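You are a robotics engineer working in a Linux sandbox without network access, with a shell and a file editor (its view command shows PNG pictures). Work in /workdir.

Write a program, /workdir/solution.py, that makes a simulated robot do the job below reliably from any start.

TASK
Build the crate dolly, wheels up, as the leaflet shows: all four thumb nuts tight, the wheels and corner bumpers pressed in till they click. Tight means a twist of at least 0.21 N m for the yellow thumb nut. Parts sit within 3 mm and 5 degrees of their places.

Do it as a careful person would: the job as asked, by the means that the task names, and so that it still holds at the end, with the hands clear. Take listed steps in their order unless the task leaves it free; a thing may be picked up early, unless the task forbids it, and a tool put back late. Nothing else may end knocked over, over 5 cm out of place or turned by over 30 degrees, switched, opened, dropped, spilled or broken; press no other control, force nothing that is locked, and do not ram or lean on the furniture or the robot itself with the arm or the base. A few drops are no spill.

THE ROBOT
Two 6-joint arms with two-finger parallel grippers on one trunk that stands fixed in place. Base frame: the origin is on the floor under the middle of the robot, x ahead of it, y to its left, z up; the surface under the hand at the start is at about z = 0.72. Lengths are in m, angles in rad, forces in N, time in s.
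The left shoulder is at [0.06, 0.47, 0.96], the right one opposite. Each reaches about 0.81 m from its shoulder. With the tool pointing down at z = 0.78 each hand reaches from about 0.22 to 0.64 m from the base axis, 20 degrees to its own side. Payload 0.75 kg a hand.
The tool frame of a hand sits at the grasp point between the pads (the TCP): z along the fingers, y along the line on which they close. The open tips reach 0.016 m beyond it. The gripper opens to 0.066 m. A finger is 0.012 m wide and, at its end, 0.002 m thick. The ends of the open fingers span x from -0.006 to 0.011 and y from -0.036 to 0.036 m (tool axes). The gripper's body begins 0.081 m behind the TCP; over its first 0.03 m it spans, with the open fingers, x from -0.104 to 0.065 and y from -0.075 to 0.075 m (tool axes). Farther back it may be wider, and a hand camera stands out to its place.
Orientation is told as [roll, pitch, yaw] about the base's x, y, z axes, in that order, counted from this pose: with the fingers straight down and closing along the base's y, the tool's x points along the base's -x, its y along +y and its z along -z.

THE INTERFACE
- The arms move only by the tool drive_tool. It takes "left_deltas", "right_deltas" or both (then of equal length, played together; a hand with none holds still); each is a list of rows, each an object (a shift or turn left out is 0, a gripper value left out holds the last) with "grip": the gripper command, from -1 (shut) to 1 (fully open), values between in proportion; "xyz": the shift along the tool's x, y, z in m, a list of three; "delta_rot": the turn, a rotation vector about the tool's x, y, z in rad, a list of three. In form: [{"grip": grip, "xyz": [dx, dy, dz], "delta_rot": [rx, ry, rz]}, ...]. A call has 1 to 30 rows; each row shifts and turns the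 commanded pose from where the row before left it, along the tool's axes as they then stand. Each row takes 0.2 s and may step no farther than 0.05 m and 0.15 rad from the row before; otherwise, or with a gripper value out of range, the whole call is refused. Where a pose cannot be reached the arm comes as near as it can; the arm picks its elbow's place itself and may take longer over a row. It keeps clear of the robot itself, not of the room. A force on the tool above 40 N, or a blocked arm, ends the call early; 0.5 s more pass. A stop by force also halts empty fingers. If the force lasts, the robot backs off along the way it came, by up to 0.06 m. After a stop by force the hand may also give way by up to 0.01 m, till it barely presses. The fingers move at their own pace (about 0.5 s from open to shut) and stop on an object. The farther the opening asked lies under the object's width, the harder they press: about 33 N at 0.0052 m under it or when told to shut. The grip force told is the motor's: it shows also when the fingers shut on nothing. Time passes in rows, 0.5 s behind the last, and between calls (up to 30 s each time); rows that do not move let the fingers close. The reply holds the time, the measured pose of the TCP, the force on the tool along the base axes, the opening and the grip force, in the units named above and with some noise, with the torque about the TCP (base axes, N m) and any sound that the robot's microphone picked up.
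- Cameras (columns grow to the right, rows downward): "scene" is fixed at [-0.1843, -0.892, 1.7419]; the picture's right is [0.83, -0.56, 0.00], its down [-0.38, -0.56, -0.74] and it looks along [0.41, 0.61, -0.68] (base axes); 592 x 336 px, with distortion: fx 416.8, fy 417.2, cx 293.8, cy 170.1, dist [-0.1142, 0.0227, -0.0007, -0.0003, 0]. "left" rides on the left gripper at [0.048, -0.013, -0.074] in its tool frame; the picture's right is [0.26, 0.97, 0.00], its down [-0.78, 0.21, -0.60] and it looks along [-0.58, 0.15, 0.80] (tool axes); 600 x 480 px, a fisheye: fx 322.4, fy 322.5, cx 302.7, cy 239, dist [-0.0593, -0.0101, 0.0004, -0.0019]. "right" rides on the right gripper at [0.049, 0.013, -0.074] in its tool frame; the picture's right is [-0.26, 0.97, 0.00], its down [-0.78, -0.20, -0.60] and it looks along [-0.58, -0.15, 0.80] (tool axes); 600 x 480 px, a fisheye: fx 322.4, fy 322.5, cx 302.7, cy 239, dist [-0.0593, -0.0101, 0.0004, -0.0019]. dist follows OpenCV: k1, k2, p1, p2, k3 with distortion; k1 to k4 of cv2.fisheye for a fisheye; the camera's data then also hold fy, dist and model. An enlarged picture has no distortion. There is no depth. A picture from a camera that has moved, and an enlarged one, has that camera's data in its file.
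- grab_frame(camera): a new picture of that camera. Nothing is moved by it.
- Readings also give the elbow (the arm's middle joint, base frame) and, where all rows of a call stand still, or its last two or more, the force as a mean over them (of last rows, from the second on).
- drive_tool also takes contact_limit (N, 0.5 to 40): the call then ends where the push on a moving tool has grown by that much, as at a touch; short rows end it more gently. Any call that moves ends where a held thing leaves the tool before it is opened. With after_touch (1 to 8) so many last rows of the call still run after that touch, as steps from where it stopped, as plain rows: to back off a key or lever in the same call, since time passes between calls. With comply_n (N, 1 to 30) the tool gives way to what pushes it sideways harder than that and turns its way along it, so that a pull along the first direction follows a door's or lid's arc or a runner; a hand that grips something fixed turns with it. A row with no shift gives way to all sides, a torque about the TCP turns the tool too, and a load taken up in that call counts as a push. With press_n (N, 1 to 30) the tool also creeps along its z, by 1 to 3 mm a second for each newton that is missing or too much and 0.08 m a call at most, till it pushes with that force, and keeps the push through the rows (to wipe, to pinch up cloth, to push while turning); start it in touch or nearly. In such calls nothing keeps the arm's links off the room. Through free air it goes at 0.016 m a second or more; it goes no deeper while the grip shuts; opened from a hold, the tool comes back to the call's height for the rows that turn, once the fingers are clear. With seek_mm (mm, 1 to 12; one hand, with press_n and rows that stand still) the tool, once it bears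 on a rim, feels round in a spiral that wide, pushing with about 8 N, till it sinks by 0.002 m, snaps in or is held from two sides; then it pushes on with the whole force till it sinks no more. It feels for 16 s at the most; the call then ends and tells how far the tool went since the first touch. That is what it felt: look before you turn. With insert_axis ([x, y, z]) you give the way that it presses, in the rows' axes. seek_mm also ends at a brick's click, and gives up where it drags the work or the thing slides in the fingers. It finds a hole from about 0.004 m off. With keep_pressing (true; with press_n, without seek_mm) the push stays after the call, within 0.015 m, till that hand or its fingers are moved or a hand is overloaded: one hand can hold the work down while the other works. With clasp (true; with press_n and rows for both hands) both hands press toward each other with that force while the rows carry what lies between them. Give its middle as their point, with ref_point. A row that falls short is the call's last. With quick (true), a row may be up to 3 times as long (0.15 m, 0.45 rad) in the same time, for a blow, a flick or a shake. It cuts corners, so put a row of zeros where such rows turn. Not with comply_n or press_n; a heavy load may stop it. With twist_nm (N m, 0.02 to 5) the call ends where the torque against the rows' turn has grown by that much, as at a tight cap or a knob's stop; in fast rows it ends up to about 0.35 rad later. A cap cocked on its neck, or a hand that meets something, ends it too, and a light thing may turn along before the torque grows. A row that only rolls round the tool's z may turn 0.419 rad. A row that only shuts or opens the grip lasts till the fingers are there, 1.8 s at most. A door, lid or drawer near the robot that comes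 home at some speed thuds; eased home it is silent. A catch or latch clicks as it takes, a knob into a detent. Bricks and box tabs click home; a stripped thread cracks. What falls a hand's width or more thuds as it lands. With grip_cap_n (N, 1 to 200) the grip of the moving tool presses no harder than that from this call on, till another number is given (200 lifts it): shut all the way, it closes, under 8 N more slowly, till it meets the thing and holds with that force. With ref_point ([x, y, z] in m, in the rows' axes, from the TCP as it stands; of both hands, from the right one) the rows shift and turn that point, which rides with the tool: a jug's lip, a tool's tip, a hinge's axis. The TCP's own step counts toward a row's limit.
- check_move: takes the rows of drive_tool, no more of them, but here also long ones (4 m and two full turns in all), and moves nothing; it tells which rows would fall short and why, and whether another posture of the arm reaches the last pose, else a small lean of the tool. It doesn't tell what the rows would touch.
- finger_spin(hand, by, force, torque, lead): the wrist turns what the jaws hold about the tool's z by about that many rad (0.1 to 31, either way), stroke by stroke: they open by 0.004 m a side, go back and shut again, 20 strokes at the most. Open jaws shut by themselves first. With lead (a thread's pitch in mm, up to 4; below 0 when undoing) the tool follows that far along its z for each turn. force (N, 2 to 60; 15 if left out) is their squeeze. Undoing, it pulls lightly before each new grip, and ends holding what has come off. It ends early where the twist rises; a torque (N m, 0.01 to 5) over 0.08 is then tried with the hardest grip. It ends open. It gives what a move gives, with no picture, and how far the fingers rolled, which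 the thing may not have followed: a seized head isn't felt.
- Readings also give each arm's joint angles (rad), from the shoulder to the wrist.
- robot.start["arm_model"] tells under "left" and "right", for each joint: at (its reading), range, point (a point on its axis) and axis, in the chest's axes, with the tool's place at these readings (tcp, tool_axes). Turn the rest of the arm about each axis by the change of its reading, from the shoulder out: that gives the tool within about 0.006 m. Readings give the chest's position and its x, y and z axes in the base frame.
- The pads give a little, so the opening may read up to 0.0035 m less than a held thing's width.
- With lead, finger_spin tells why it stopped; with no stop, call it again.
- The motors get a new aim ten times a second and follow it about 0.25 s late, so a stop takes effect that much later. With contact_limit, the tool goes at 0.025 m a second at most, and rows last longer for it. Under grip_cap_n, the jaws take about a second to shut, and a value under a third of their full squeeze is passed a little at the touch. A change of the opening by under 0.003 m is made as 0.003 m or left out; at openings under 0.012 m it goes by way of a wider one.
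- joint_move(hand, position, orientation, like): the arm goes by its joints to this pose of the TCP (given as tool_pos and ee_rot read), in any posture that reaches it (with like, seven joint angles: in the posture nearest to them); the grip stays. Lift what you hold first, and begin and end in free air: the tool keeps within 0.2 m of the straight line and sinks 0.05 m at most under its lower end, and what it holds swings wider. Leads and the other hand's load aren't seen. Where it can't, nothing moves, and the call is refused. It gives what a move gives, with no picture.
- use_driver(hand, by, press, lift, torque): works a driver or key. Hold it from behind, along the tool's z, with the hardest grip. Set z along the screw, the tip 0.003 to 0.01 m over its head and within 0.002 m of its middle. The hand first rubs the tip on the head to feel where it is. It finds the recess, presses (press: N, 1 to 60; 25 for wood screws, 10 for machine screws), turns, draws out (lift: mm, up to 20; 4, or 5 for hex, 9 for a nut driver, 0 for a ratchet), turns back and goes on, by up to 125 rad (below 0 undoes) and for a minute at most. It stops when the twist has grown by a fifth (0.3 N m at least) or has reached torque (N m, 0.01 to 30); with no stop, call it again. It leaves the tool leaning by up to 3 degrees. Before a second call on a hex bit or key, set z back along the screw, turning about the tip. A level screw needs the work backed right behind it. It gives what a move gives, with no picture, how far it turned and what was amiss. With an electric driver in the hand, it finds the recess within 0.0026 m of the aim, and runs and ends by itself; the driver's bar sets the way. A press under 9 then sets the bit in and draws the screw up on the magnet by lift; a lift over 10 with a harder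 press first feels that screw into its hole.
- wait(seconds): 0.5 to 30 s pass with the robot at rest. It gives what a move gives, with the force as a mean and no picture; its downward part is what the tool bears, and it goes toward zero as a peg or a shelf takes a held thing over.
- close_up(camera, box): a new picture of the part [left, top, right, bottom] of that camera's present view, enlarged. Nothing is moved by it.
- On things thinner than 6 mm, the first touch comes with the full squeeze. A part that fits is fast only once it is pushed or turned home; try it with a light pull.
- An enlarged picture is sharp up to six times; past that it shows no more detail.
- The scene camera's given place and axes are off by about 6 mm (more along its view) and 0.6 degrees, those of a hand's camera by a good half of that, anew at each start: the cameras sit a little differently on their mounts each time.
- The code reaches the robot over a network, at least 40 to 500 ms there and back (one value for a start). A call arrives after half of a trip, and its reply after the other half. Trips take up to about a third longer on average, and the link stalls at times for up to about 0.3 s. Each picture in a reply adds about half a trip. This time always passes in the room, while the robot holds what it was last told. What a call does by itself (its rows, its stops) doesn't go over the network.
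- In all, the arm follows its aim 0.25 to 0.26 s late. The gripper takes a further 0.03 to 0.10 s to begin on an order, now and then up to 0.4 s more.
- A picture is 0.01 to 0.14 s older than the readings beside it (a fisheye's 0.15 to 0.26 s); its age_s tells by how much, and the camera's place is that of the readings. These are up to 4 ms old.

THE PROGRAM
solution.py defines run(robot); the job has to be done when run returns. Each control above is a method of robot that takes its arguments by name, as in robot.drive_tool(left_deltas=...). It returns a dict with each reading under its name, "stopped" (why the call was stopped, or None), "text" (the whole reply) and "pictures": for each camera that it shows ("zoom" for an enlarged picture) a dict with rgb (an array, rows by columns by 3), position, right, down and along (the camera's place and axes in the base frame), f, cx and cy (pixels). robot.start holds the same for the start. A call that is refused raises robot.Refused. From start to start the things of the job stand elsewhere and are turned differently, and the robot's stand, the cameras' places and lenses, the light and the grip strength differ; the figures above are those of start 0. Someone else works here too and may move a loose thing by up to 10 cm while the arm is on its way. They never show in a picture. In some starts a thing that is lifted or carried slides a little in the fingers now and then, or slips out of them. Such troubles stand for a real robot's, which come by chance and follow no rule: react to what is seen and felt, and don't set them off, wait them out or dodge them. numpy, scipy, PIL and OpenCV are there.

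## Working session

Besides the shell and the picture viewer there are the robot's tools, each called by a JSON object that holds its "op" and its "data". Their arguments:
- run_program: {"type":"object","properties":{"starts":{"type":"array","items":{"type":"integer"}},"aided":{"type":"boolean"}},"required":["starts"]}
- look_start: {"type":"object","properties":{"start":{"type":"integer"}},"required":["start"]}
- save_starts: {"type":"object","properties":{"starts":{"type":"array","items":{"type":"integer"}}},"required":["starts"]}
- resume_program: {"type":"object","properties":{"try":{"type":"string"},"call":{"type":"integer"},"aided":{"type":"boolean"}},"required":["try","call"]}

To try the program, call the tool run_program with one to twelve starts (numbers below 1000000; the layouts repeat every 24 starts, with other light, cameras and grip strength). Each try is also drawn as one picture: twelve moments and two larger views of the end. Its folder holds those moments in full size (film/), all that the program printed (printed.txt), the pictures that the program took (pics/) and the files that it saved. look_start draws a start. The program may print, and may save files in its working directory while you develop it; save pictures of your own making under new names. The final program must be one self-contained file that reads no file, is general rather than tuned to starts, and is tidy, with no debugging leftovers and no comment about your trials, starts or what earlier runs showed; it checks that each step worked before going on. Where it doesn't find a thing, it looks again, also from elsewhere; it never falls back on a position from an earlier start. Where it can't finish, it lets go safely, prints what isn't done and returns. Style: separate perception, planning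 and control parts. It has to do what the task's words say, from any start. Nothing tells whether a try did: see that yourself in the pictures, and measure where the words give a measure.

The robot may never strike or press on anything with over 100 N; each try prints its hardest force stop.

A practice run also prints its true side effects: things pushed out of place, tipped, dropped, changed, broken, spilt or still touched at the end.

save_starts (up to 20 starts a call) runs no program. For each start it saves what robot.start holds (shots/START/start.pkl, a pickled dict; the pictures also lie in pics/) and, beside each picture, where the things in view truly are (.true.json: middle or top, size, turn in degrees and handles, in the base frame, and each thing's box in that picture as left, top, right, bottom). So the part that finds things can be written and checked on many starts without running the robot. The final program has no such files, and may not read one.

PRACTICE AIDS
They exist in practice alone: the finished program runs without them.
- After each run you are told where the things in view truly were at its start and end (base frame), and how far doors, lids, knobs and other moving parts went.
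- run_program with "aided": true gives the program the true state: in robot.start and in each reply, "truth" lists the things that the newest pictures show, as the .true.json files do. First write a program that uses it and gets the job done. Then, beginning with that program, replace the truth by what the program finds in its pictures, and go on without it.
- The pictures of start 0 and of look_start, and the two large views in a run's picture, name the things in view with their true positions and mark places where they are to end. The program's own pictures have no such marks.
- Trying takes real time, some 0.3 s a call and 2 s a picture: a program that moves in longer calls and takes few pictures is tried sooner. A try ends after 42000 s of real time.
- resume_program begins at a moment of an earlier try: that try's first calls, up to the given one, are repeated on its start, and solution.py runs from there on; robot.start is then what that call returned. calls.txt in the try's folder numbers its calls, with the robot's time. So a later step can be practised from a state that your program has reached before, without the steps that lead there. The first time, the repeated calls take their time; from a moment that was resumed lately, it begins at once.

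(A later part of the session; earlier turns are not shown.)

View /workdir/tmp/a.png

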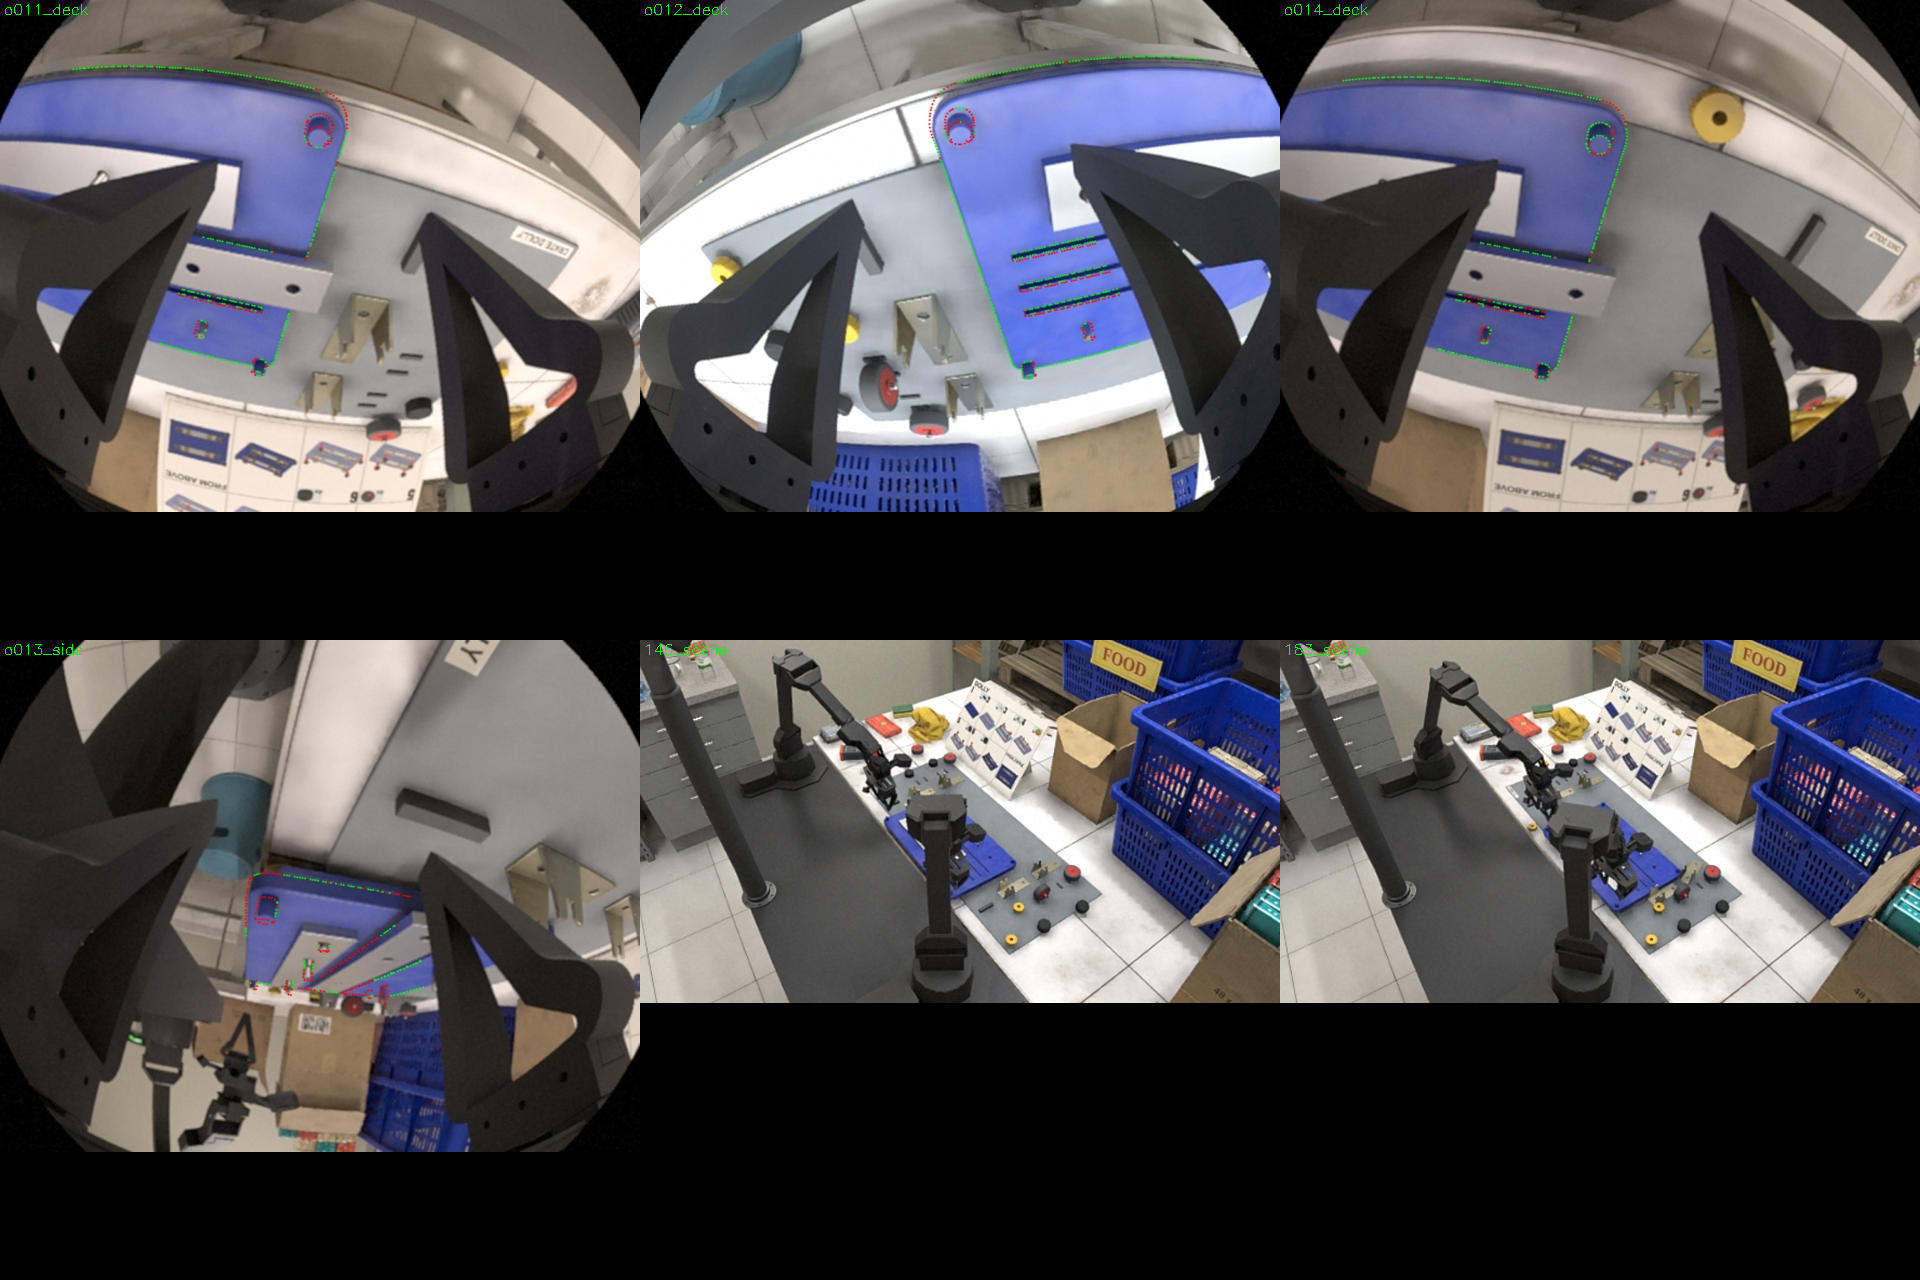

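```bash
cd /workdir && wc -l src/*.py && ls runs | tail -5 && cat src/p0_base.py src/p1_shape.py src/p1b_kit.py
```

```text
   23 src/dev.py
   34 src/devarm.py
   62 src/devfit.py
   68 src/devparts.py
  106 src/devx.py
   71 src/p0_base.py
  127 src/p1_shape.py
  128 src/p1b_kit.py
   77 src/p2_kin.py
  261 src/p3_view.py
   89 src/p4_belief.py
  163 src/p5_hand.py
   50 src/p6_sight.py
   20 src/xlog.py
 1279 total
014_start0
015_start0
016_start0
016_start14
016_start19
import math

import cv2
import numpy as np
from scipy.spatial import ConvexHull
from scipy.spatial.transform import Rotation

MM = 0.001
DEG = math.pi / 180
EX, EY, EZ = np.eye(3)


# ======================================================================
# Rigid motions
# ======================================================================

def unit(v):
    v = np.asarray(v, float)
    return v / np.maximum(np.linalg.norm(v, axis=-1, keepdims=True), 1e-12)


def turn(vector):
    return cv2.Rodrigues(np.array(vector, float))[0]


def turn_vector(matrix):
    return Rotation.from_matrix(matrix[:3, :3]).as_rotvec()


def pose(position=(0, 0, 0), axes=None):
    out = np.eye(4)
    out[:3, 3] = position
    if axes is not None:
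        out[:3, :3] = axes
    return out


def inverse(frame):
    return pose(-frame[:3, :3].T @ frame[:3, 3], frame[:3, :3].T)


def carry(frame, points):
    return np.asarray(points, float) @ frame[:3, :3].T + frame[:3, 3]


def shifted(frame, shift):
    return pose(frame[:3, 3] + shift, frame[:3, :3])


def twisted(frame, twist, pivot=None):
    """The frame turned by twist[3:] about the pivot, then shifted by twist[:3]."""
    pivot = frame[:3, 3] if pivot is None else pivot
    spin = turn(twist[3:])
    return pose(pivot + spin @ (frame[:3, 3] - pivot) + twist[:3], spin @ frame[:3, :3])


def twist_between(start, end):
    return np.r_[end[:3, 3] - start[:3, 3], turn_vector(end[:3, :3] @ start[:3, :3].T)]


def angle_between(a, b):
    return math.atan2(np.linalg.norm(np.cross(a, b)), np.dot(a, b))


def turn_onto(a, b):
    """The least rotation that takes direction a to direction b."""
    return turn(unit(np.cross(a, b)) * angle_between(a, b))


def wrapped(angle, period=2 * math.pi):
    return (angle + period / 2) % period - period / 2
from p0_base import *
# ======================================================================
# Shapes: edges to match in pictures, and convex solids
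# ======================================================================

class Solid:
    """A convex body, as the planes that bound it."""

    def __init__(self, corners):
        corners = np.asarray(corners, float).reshape(-1, 3)
        planes = ConvexHull(corners).equations
        self.planes = planes[np.unique(planes.round(4), axis=0, return_index=True)[1]]
        self.centre = (corners.min(0) + corners.max(0)) / 2
        self.radius = np.linalg.norm(corners - self.centre, axis=1).max()

    def hides(self, eye, points, margin):
        """Which points lie behind the body, grown by the margin, as seen from the eye."""
        rays = points - eye
        along = np.clip(rays @ (self.centre - eye) / (rays * rays).sum(1), 0, 1)
        miss = eye + along[:, None] * rays - self.centre
        hidden = (miss * miss).sum(1) < (self.radius + max(margin, 0)) ** 2
        if hidden.any():
            height = self.planes[:, :3] @ eye + self.planes[:, 3] - margin
            slope = rays[hidden] @ self.planes[:, :3].T
            cross = -height / np.where(np.abs(slope) < 1e-12, 1e-12, slope)
            enter = np.where(slope <= -1e-12, cross, 0).max(1)
            leave = np.where(slope > -1e-12, cross, 1).min(1)
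            hidden[hidden] = enter < np.minimum(leave, 1)
        return hidden

    def distance(self, points):
        return (points @ self.planes[:, :3].T + self.planes[:, 3]).max(1)


class Shape:
    """Points on the edges of a thing, each with its direction and the two faces that meet there."""

    def __init__(self, step=1.0 * MM):
        self.step = step
        self.edges = np.zeros((0, 13))
        self.solids = []

    def counts(self, lengths):
        return np.maximum(1, np.round(lengths / self.step)).astype(int)

    def add_edges(self, start, end, face_a, face_b, sharp):
        start, end, face_a, face_b = (
            np.reshape(v, (-1, 3)) for v in np.broadcast_arrays(start, end, face_a, face_b))
        counts = self.counts(np.linalg.norm(end - start, axis=1))
        index = np.repeat(np.arange(len(counts)), counts)
        share = np.concatenate([(np.arange(n) + 0.5) / n for n in counts])[:, None]
        points = start[index] + share * (end - start)[index]
        rows = np.c_[points, unit(end - start)[index], face_a[index], face_b[index],
                     np.full(len(index), float(sharp))]
        self.edges = np.vstack([self.edges, rows])

    def loft(self, rings, sharp_rings, sharp_sides=False, solid=True):
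        """A body through closed rings that run anticlockwise about the way from first to last."""
        rings = np.asarray(rings, float)
        following = np.roll(rings, -1, axis=1)
        faces = unit(np.cross(following[:-1] + following[1:] - rings[:-1] - rings[1:],
                              rings[1:] - rings[:-1]))
        cap = unit(np.cross(rings[0], following[0]).sum(0))
        bands = [-cap, *faces, cap]
        for k, ring in enumerate(rings):
            self.add_edges(ring, following[k], bands[k], bands[k + 1], k in sharp_rings)
        self.add_edges(rings[:-1], rings[1:], np.roll(faces, 1, axis=1), faces, sharp_sides)
        if solid:
            self.solids.append(Solid(rings[:, ::max(1, rings.shape[1] // 16)]))

    def lathe(self, profile, sharp_rings, frame=np.eye(4), solid=True):
        """A round body about z, from (radius, height) pairs."""
        self.loft([carry(frame, circle(r, z)) for r, z in profile], sharp_rings, solid=solid)

    def prism(self, outline, low, high, frame=np.eye(4), solid=True):
        rings = [carry(frame, [(x, y, z) for x, y in outline]) for z in (low, high)]
        self.loft(rings, (0, 1), sharp_sides=True, solid=solid)

    def box(self, low, high):
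        outline = [low[:2], (high[0], low[1]), high[:2], (low[0], high[1])]
        self.prism(outline, low[2], high[2])

    def mark(self, radius, frame):
        """A circle on a face: the rim of a hole or the border of a colour."""
        ring = carry(frame, circle(radius, 0))
        self.add_edges(ring, np.roll(ring, -1, axis=0), frame[:3, 2], frame[:3, 2], True)

    def outline(self, eye):
        """The edge points that face the eye, and their directions."""
        sight = eye - self.edges[:, :3]
        a = (sight * self.edges[:, 6:9]).sum(1) > 0
        b = (sight * self.edges[:, 9:12]).sum(1) > 0
        shown = self.edges[(a != b) | (a & (self.edges[:, 12] > 0))]
        return shown[:, :3], shown[:, 3:6]


def circle(radius, height, count=48):
    angles = np.arange(count) * 2 * math.pi / count
    return np.c_[radius * np.cos(angles), radius * np.sin(angles), np.full(count, height)]


def rounded_rectangle(half_x, half_y, radius, height):
    ring = []
    for k, (sx, sy) in enumerate(((1, 1), (-1, 1), (-1, -1), (1, -1))):
        for angle in (k + np.linspace(0, 1, 8)) * math.pi / 2:
            ring.append((sx * (half_x - radius) + radius * math.cos(angle),
                         sy * (half_y - radius) + radius * math.sin(angle), height))
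    return np.array(ring)


class Body:
    """A shape at a pose; the margin grows it where it hides other things."""

    def __init__(self, shape, frame, margin=-0.3 * MM):
        self.shape, self.frame, self.margin = shape, frame, margin

    def hides(self, eye, points):
        back = inverse(self.frame)
        eye, points = carry(back, eye), carry(back, points)
        hidden = np.zeros(len(points), bool)
        for solid in self.shape.solids:
            hidden |= solid.hides(eye, points, self.margin)
        return hidden

    def distance(self, points):
        local = carry(inverse(self.frame), points)
        return np.min([solid.distance(local) for solid in self.shape.solids], axis=0)
from p0_base import *
from p1_shape import *
from p2_kin import *
# ======================================================================
# The kit and the hand: shapes and sizes
# ======================================================================

TABLE_TOP = 0.720
MAT_THICKNESS, DECK_THICKNESS = 6 * MM, 16 * MM
MAT_TOP = TABLE_TOP + MAT_THICKNESS
ROW, STUD, PIN = 66 * MM, 72 * MM, 135 * MM
PEG_X, PEG_Y = 112 * MM, 187 * MM
DECK_HALF = np.array([125, 200]) * MM
STUD_HEIGHT, PEG_HEIGHT = 26 * MM, 12.8 * MM
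BRACE_THICKNESS, PLATE_THICKNESS = 8 * MM, 3 * MM
AXLE_HEIGHT, CHEEK_HEIGHT = 34.5 * MM, 42 * MM
WHEEL_RADIUS, AXLE_REACH = 25 * MM, 19 * MM
NUT_HEIGHT, BUMPER_HEIGHT = 16 * MM, 21 * MM
TIP = 15.7 * MM
TIP_MIDDLE = 5 * MM
FULL_WIDTH = 66 * MM
CORNERS = [(sx, sy) for sx in (1, -1) for sy in (1, -1)]
Z_TO_X = np.array([[0.0, 0, 1], [1, 0, 0], [0, 1, 0]])


def millimetres(values):
    return np.array(values, float) * MM


def deck_shape():
    """Origin in the middle of the face that carries the studs; y along the rows."""
    shape = Shape(step=1.5 * MM)
    shape.loft([rounded_rectangle(*(DECK_HALF - inset), 16 * MM - inset, z)
                for inset, z in millimetres([(0, -12), (0, -1.3), (1.3, 0)])], (0,))
    for x in (-28, 0, 28):
        shape.box(millimetres((x - 1, -180, 0)), millimetres((x + 1, 180, 4)))
    shape.step = 0.7 * MM
    for sx, sy in CORNERS:
        for x, y, radius, height, chamfer in ((ROW, STUD, 3.8 * MM, STUD_HEIGHT, 0.7 * MM),
                                              (ROW, PIN, 3.75 * MM, 12.4 * MM, 1.05 * MM),
                                              (PEG_X, PEG_Y, 5.7 * MM, PEG_HEIGHT, 1.2 * MM)):
            shape.lathe([(radius, 0), (radius, height - chamfer), (radius - chamfer, height)],
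                        (2,), pose((sx * x, sy * y, 0)))
    return shape


def mat_shape():
    """Origin in the middle of its top."""
    shape = Shape(step=2 * MM)
    shape.box(np.r_[-MAT_HALF, -MAT_THICKNESS], np.r_[MAT_HALF, 0])
    return shape


def brace_shape():
    """Origin in the middle of the underside; y along it."""
    shape = Shape()
    shape.box(millimetres((-19.9, -155, 0)), millimetres((19.9, 155, 8)))
    for y in (-PIN, -STUD, STUD, PIN):
        shape.mark(4.2 * MM, pose((0, y, BRACE_THICKNESS)))
    return shape


def fork_shape():
    """Origin under the hole between the cheeks; the tail points along -y."""
    shape = Shape()
    shape.box(millimetres((-16.3, -76.8, 0)), millimetres((16.3, 19.6, 3)))
    for y in (0, STUD - PIN):
        shape.mark(4.7 * MM, pose((0, y, PLATE_THICKNESS)))
    half = millimetres([(19.6, 3), (13.2, 30.5), (11.8, 42), (6.2, 42), (4.2, 39.5), (4.2, 30.5)])
    for x in millimetres((-16.3, 13.5)):
        shape.prism([*half, *(half[::-1] * (-1, 1))], 0, 2.8 * MM, pose((x, 0, 0), Z_TO_X), solid=False)
        for piece in (half[1:], half[1:] * (-1, 1), [*half[:2], *(half[:2] * (-1, 1))]):
            shape.solids.append(Solid([(x + t, y, z) for y, z in piece for t in (0, 2.8 * MM)]))
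    return shape


def nut_shape():
    """Origin in the middle of the underside."""
    shape = Shape()
    shape.lathe(millimetres([(8, 0), (8, 6)]), (0,))
    shape.lathe(millimetres([(14.7, 6), (14.7, 15.4), (14.2, 16)]), (0,))
    shape.mark(4.4 * MM, pose((0, 0, NUT_HEIGHT)))
    return shape


def wheel_shape():
    """Origin in the middle; z along the axle."""
    shape = Shape()
    shoulder = [(21.9, 10.1), (23.45, 9.7), (24.6, 8.55), (25, 7)]
    shape.lathe(millimetres([(r, -z) for r, z in shoulder] + shoulder[::-1]), ())
    shape.lathe(millimetres([(8, -12.1), (8, 12.1)]), (0, 1))
    shape.lathe(millimetres([(3, -19), (3.9, -18.1), (3.9, 18.1), (3, 19)]), (0, 3))
    shape.mark(18 * MM, pose((0, 0, 10.1 * MM)))
    shape.mark(18 * MM, pose((0, 0, -10.1 * MM), DOWN))
    return shape


def bumper_shape():
    """Origin in the middle of the underside."""
    shape = Shape()
    shape.lathe(millimetres([(18, 0), (18, 17.5), (15, 21)]), (0, 2))
    return shape


def finger_shape(side):
    """In the tool's axes, with the jaws shut."""
    def section(back, front, inner, outer, z):
        ring = millimetres([(back, inner, z), (front, inner, z), (front, outer, z), (back, outer, z)])
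        return ring if side > 0 else (ring * (1, -1, 1))[::-1]

    shape = Shape()
    knuckle = section(-18, 20.2, 4.8, 23.3, -35)
    shape.loft([knuckle, section(0.2, 10, -0.1, 1.8, 15.7)], ())
    shape.edges = shape.edges[shape.edges[:, 2] > -34.9 * MM]
    shape.solids.append(Solid([knuckle, section(-29, 24, 7, 34, -64)]))
    shape.solids.append(Solid([section(15, 22, 4.5, 27, -38), section(15, 29, 6, 34, -48),
                               section(15, 29, 7, 34, -64)]))
    return shape


MAT_HALF = np.array([172, 420]) * MM
SHAPES = {"deck": deck_shape(), "mat": mat_shape(), "brace": brace_shape(), "fork": fork_shape(),
          "nut": nut_shape(), "wheel": wheel_shape(), "bumper": bumper_shape()}
FINGERS = {side: finger_shape(side) for side in (1, -1)}


def finger_bodies(tool, width, margin):
    return [Body(FINGERS[side], tool @ pose((0, side * width / 2, 0)), margin) for side in (1, -1)]
```

```bash
cd /workdir && cat src/p2_kin.py src/p3_view.py
```

```text
from p0_base import *
# ======================================================================
# Kinematics of one arm
# ======================================================================

DOWN = np.diag([-1.0, 1.0, -1.0])


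def about_y(angle):
    c, s = math.cos(angle), math.sin(angle)
    return np.array([[c, 0, s], [0, 1, 0], [-s, 0, c]])


def about_z(angle):
    c, s = math.cos(angle), math.sin(angle)
    return np.array([[c, -s, 0], [s, c, 0], [0, 0, 1]])


class Chain:
    """Waist, shoulder, elbow and a three-joint wrist."""

    UPPER, FORE, HAND, CRANK = 0.3059, 0.3000, 0.1997, 0.1974
    LOW = np.array([-3.0, -1.75, 0.25, -3.0, 0.2, -3.0])
    HIGH = np.array([3.0, 1.2, 3.0, 3.0, 2.17, 3.0])

    def __init__(self, shoulder):
        self.shoulder = np.array(shoulder, float)

    def links(self, q):
        """The tool's pose, and a point on each joint's axis with that axis."""
        waist = about_z(q[0])
        fore = waist @ about_y(q[1] + q[2])
        rolled = fore @ about_z(q[3])
        tool = rolled @ about_y(q[4]) @ about_z(q[5])
        elbow = self.shoulder + self.UPPER * (waist @ about_y(q[1] + self.CRANK))[:, 2]
        wrist = elbow + self.FORE * fore[:, 2]
        points = np.array([self.shoulder, self.shoulder, elbow, wrist, wrist, wrist])
        axes = np.array([EZ, waist[:, 1], waist[:, 1], fore[:, 2], rolled[:, 1], tool[:, 2]])
        return pose(wrist + self.HAND * tool[:, 2], tool), points, axes

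    def forward(self, q):
        return self.links(q)[0]

    def jacobian(self, q):
        tool, points, axes = self.links(q)
        return np.vstack([np.cross(axes, tool[:3, 3] - points).T, axes.T])

    def loads(self, q):
        """Each joint's load from the arm's weight, as a share of what it bears held out level."""
        tool, points, axes = self.links(q)
        hand = points[3] + 0.1 * tool[:3, 2]
        moments = np.zeros((6, 3))
        moments[1:5] = 1.0 * (hand - points[1:5])
        moments[1:3] += 0.8 * ((points[2] + points[3]) / 2 - points[1:3])
        moments[1] += 0.8 * 0.7 * (points[2] - points[1])
        return (np.cross(moments, -EZ) * axes).sum(1) / (1, 1.24, 0.52, 0.1, 0.1, 1)

    def stretch(self, tool):
        """How far the wrist is from the shoulder."""
        return np.linalg.norm(tool[:3, 3] - self.HAND * tool[:3, 2] - self.shoulder)

    def solve(self, tool):
        """The joint angles for a pose, elbow up; out of reach, those of the straight arm."""
        x, y, z = tool[:3, 3] - self.HAND * tool[:3, 2] - self.shoulder
        bend = (x * x + y * y + z * z - self.UPPER ** 2 - self.FORE ** 2) / (2 * self.UPPER * self.FORE)
        bend = math.acos(min(1.0, max(-1.0, bend)))
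        lift = math.atan2(math.hypot(x, y), z) - math.atan2(
            self.FORE * math.sin(bend), self.UPPER + self.FORE * math.cos(bend))
        waist = math.atan2(y, x)
        rest = (about_z(waist) @ about_y(lift + bend)).T @ tool[:3, :3]
        return np.array([waist, lift - self.CRANK, bend + self.CRANK,
                         math.atan2(rest[1, 2], rest[0, 2]),
                         math.acos(min(1.0, max(-1.0, rest[2, 2]))),
                         math.atan2(rest[2, 1], -rest[2, 0])])

    def allows(self, q):
        return bool(np.all(q > self.LOW) and np.all(q < self.HIGH))
from p0_base import *
from p1_shape import *
# ======================================================================
# Perception: pictures, and fitting shapes to their edges
# ======================================================================

class View:
    """One picture with its lens and the pose of its camera."""

    BINS = 8

    def __init__(self, picture):
        self.rgb = np.asarray(picture["rgb"])
        self.height, self.width = self.rgb.shape[:2]
        self.model = picture.get("model") if picture.get("dist") is not None else None
        self.dist = picture.get("dist")
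        self.focal = np.array([picture["f"], picture.get("fy", picture["f"])], float)
        self.centre = np.array([picture["cx"], picture["cy"]], float) + PIXEL_ORIGIN
        axes = np.array([picture["right"], picture["down"], picture["along"]], float).T
        self.frame = pose(picture["position"], Rotation.from_matrix(axes).as_matrix())
        self.blockers = []
        self.tone = cv2.GaussianBlur(np.log(self.rgb.astype(np.float32) + 20), (0, 0), 0.8)
        self._maps = {}

    @property
    def eye(self):
        return self.frame[:3, 3]

    def project(self, points):
        local = (np.asarray(points, float) - self.eye) @ self.frame[:3, :3]
        if self.model == "fisheye":
            off_axis = np.maximum(np.hypot(local[..., 0], local[..., 1]), 1e-9)
            angle = np.minimum(np.arctan2(off_axis, local[..., 2]), 1.5)
            flat = local[..., :2] * (self._fisheye(angle) / off_axis)[..., None]
        else:
            flat = local[..., :2] / np.maximum(local[..., 2:], 1e-4)
            if self.model:
                flat = self._radial(flat)
        return flat * self.focal + self.centre

    def _fisheye(self, angle):
        return angle * np.polyval([*self.dist[::-1], 1], angle * angle)

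    def _radial(self, flat):
        k1, k2, p1, p2, k3 = self.dist
        x, y = flat[..., 0], flat[..., 1]
        square = np.minimum(x * x + y * y, 1.5)
        gain = np.polyval([k3, k2, k1, 1], square)
        return np.stack([x * gain + 2 * p1 * x * y + p2 * (square + 2 * x * x),
                         y * gain + 2 * p2 * x * y + p1 * (square + 2 * y * y)], -1)

    def rays(self, pixels):
        flat = (np.asarray(pixels, float) - self.centre) / self.focal
        if self.model == "fisheye":
            radius = np.maximum(np.linalg.norm(flat, axis=-1), 1e-9)
            angles = np.linspace(0, 1.4, 300)
            angle = np.interp(radius, self._fisheye(angles), angles)
            flat = flat * (np.tan(angle) / radius)[..., None]
        elif self.model:
            bent = flat
            for _ in range(8):
                flat = flat + bent - self._radial(flat)
        local = np.concatenate([flat, np.ones_like(flat[..., :1])], -1)
        return unit(local) @ self.frame[:3, :3].T

    def on_level(self, pixels, height):
        rays = self.rays(pixels)
        return self.eye + rays * ((height - self.eye[2]) / np.minimum(rays[..., 2:], -1e-3))

    def contains(self, pixels, border=3):
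        inside = ((pixels[..., 0] > border) & (pixels[..., 0] < self.width - 1 - border)
                  & (pixels[..., 1] > border) & (pixels[..., 1] < self.height - 1 - border))
        if self.model == "fisheye":
            inside &= np.linalg.norm(pixels - self.centre, axis=-1) < 0.49 * self.width
        return inside

    def sees(self, points, bodies=()):
        seen = self.contains(self.project(points))
        for body in (*self.blockers, *bodies):
            if seen.any():
                seen[seen] = ~body.hides(self.eye, points[seen])
        return seen

    def sample(self, image, pixels):
        grid = np.asarray(pixels, np.float32).reshape(len(pixels), -1, 2)
        values = cv2.remap(image, grid, None, cv2.INTER_LINEAR, borderMode=cv2.BORDER_REPLICATE)
        return values.reshape(*np.shape(pixels)[:-1], -1)

    def edge_maps(self, blur):
        """How near each pixel is to an edge, for each direction of the edge's normal."""
        if not self._maps:
            dx = cv2.Sobel(self.tone, cv2.CV_32F, 1, 0) / 8
            dy = cv2.Sobel(self.tone, cv2.CV_32F, 0, 1) / 8
            xx, xy, yy = (dx * dx).mean(2), (dx * dy).mean(2), (dy * dy).mean(2)
            size = np.sqrt(np.hypot(xx - yy, 2 * xy))
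            peak = cv2.dilate(size, np.ones((3, 3), np.uint8))
            strength = edge_strength(size) * (size > 0.75 * peak)
            angle = np.arctan2(2 * xy, xx - yy)
            self._maps[0] = [
                strength * np.clip(2 * np.cos(angle - 2 * math.pi * k / self.BINS) - 1, 0, 1)
                for k in range(self.BINS)]
        if blur not in self._maps:
            disc = cv2.getStructuringElement(cv2.MORPH_ELLIPSE, (2 * (blur // 2) + 1,) * 2)
            maps = np.array([cv2.GaussianBlur(cv2.dilate(m, disc), (0, 0), 0.6 * blur)
                             for m in self._maps[0]])
            maps[:, [0, -1], :] = maps[:, :, [0, -1]] = 0
            self._maps[blur] = maps
        return self._maps[blur]


PIXEL_ORIGIN = 0.0


def edge_strength(gradient):
    """0 for the grain of a picture, towards 1 for a plain edge."""
    square = np.maximum(gradient - 0.006, 0) ** 2
    return square / (square + 0.022 ** 2)


class Outline:
    """The edge points of some bodies that a view shows, spread evenly over the picture."""

    def __init__(self, view, bodies, others=(), spacing=4.0):
        self.view = view
        points, tangents = [], []
        for body in bodies:
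            local, direction = body.shape.outline(carry(inverse(body.frame), view.eye))
            points.append(carry(body.frame, local))
            tangents.append(direction @ body.frame[:3, :3].T)
        points, tangents = np.vstack(points), np.vstack(tangents)
        pixels = view.project(points)
        keep = view.contains(pixels)
        keep &= np.linalg.norm(np.cross(tangents, unit(points - view.eye)), axis=1) > 0.25
        points, tangents, pixels = points[keep], tangents[keep], pixels[keep]
        keep = np.flatnonzero(view.sees(points, (*bodies, *others)))
        cells = (pixels[keep] // spacing).astype(int) @ (1, 4096)
        keep = keep[np.unique(cells, return_index=True)[1]]
        self.points, self.tangents, self.pixels = points[keep], tangents[keep], pixels[keep]
        along = unit(view.project(self.points + 0.1 * MM * self.tangents) - self.pixels)
        self.normals = along[:, ::-1] * (1, -1)

    def __len__(self):
        return len(self.points)

    def flow(self, pivot):
        """Pixels moved by each point per unit of twist about the pivot: (points, 2, 6)."""
        step = 0.05 * MM
        shift = np.stack([self.view.project(self.points + step * axis) - self.pixels
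                          for axis in np.eye(3)], -1) / step
        spin = np.cross((self.points - pivot)[:, None, :], shift)
        return np.concatenate([shift, spin], -1)

    def edges_found(self, reach):
        """Offsets and strengths of the picture's edges along each point's normal."""
        steps = np.arange(-reach - 2, reach + 3, dtype=float)
        across = self.pixels[:, None, :] + steps[None, :, None] * self.normals[:, None, :]
        along = self.normals[:, None, ::-1] * (1, -1)
        left, middle, right = (self.view.sample(self.view.tone, across + k * along)
                               for k in (-1.3, 0, 1.3))
        profile = (left + middle + right) / 3
        normal = np.sqrt(((profile[:, 2:] - profile[:, :-2]) ** 2).mean(2)) / 2
        sideways = np.sqrt(((right - left) ** 2).mean(2))[:, 2:-2] / 2.6
        before, here, after = normal[:, :-2], normal[:, 1:-1], normal[:, 2:]
        peak = (here >= before) & (here > after) & (sideways < 0.6 * here)
        offsets = steps[2:-2] + 0.5 * (before - after) / np.minimum(before - 2 * here + after, -1e-9)
        return np.where(peak, offsets, 0), np.where(peak, edge_strength(here), 0)


class Fit:
    """A fitted motion, how much of the outline bears it out, and how sure it is."""

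    def __init__(self, motion, support, count, covariance):
        self.motion, self.support, self.count, self.covariance = motion, support, count, covariance


def moved_bodies(bodies, motion):
    return [Body(b.shape, motion @ b.frame, b.margin) for b in bodies]


def search_motion(views, bodies, others, pivot, spread, keep=3):
    """Twists that bring the outlines roughly onto edges, best first: a shrinking random search."""
    random = np.random.default_rng(0)
    sets = []
    for view in views:
        outline = Outline(view, bodies, others, spacing=6.0)
        if len(outline):
            pick = random.permutation(len(outline))[:300]
            angle = np.arctan2(outline.normals[pick, 1], outline.normals[pick, 0])
            bins = np.round(angle / math.pi * View.BINS).astype(int) % View.BINS
            flow = (outline.flow(pivot)[pick] @ spread).astype(np.float32)
            sets.append((view, outline.pixels[pick].astype(np.float32), bins, flow))
    if not sets:
        return [np.zeros(6)]
    flows = np.vstack([s[3] for s in sets]).reshape(-1, 6).astype(float)
    gains, modes = np.linalg.eigh(2 * flows.T @ flows / len(flows))
    gains = np.sqrt(np.maximum(gains, 1e-9))

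    def score(trials, blur):
        total = 0
        for view, pixels, bins, flow in sets:
            moved = pixels + (trials.astype(np.float32) @ flow.reshape(-1, 6).T).reshape(len(trials), -1, 2)
            columns = np.clip(moved[..., 0] + 0.5, 0, view.width - 1).astype(np.int32)
            rows = np.clip(moved[..., 1] + 0.5, 0, view.height - 1).astype(np.int32)
            total = total + view.edge_maps(blur)[bins, rows, columns].sum(1)
        return total * 2 / len(flows) - 0.004 * (trials * trials).sum(1)

    def distinct(trials, scores, apart, count):
        scaled, chosen = trials @ modes * gains, []
        scores = scores.copy()
        while len(chosen) < count and scores.max() > -np.inf:
            chosen.append(scores.argmax())
            scores[np.linalg.norm(scaled - scaled[chosen[-1]], axis=1) < apart] = -np.inf
        return trials[chosen]

    blurs = [b for b in (16, 8, 4) if b < 0.8 * gains.max()] + [2]
    trials = np.vstack([np.zeros(6), 1.2 * random.standard_normal((4000, 6))])
    for blur in blurs:
        trials = distinct(trials, score(trials, blur), blur, 16)
        for size in (1.0, 0.7, 0.4):
            steps = random.standard_normal((len(trials), 40, 6)) * np.minimum(size * blur / gains, 0.6)
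            steps[:, 0] = 0
            near = trials[:, None] + steps @ modes.T
            best = score(near.reshape(-1, 6), blur).reshape(len(trials), -1).argmax(1)
            trials = near[np.arange(len(trials)), best]
    return list(distinct(trials, score(trials, 2), 3, keep) @ spread.T)


def refine_motion(views, bodies, others, pivot, spread, twist, widths=(4.0, 2.0, 1.0)):
    """Least squares on the nearest edges, with the spread as the prior."""
    prior = np.linalg.inv(spread @ spread.T)
    information, support, count = prior, 0.0, 0
    for width in widths:
        motion = twisted(np.eye(4), twist, pivot)
        outlines = [Outline(view, moved_bodies(bodies, motion), others) for view in views]
        outlines = [o for o in outlines if len(o)]
        if not outlines:
            break
        rates = np.vstack([np.einsum("ni,nij->nj", o.normals, o.flow(pivot + twist[:3]))
                           for o in outlines])
        found = [o.edges_found(int(2.5 * width) + 1) for o in outlines]
        offsets, strengths = np.vstack([f[0] for f in found]), np.vstack([f[1] for f in found])
        rows, step = np.arange(len(rates)), np.zeros(6)
        for scale in np.geomspace(width, max(0.5 * width, 0.7), 5):
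            misses = offsets - (rates @ step)[:, None]
            weights = strengths / (1 + (misses / (1.5 * scale)) ** 2) ** 2
            best = weights.argmax(1)
            weight, miss = weights[rows, best], misses[rows, best]
            weighted = rates * weight[:, None] / (1.5 * scale) ** 2
            information = prior + weighted.T @ rates
            step = step + np.linalg.solve(information, weighted.T @ miss - prior @ (twist + step))
        twist = np.r_[twist[:3] + step[:3], turn_vector(turn(step[3:]) @ turn(twist[3:]))]
        support, count = float(weight.mean()), len(weight)
    return Fit(twisted(np.eye(4), twist, pivot), support, count, np.linalg.inv(information))


def fit_bodies(views, bodies, pivot, spread, others=(), search=True):
    """The rigid motion of the bodies that lays their outlines on the edges in the views."""
    spread = np.diag(spread) if np.ndim(spread) == 1 else spread
    starts = search_motion(views, bodies, others, pivot, spread) if search else [np.zeros(6)]
    fits = [refine_motion(views, bodies, others, pivot, spread, twist) for twist in starts]
    return max(fits, key=lambda fit: fit.support)
```

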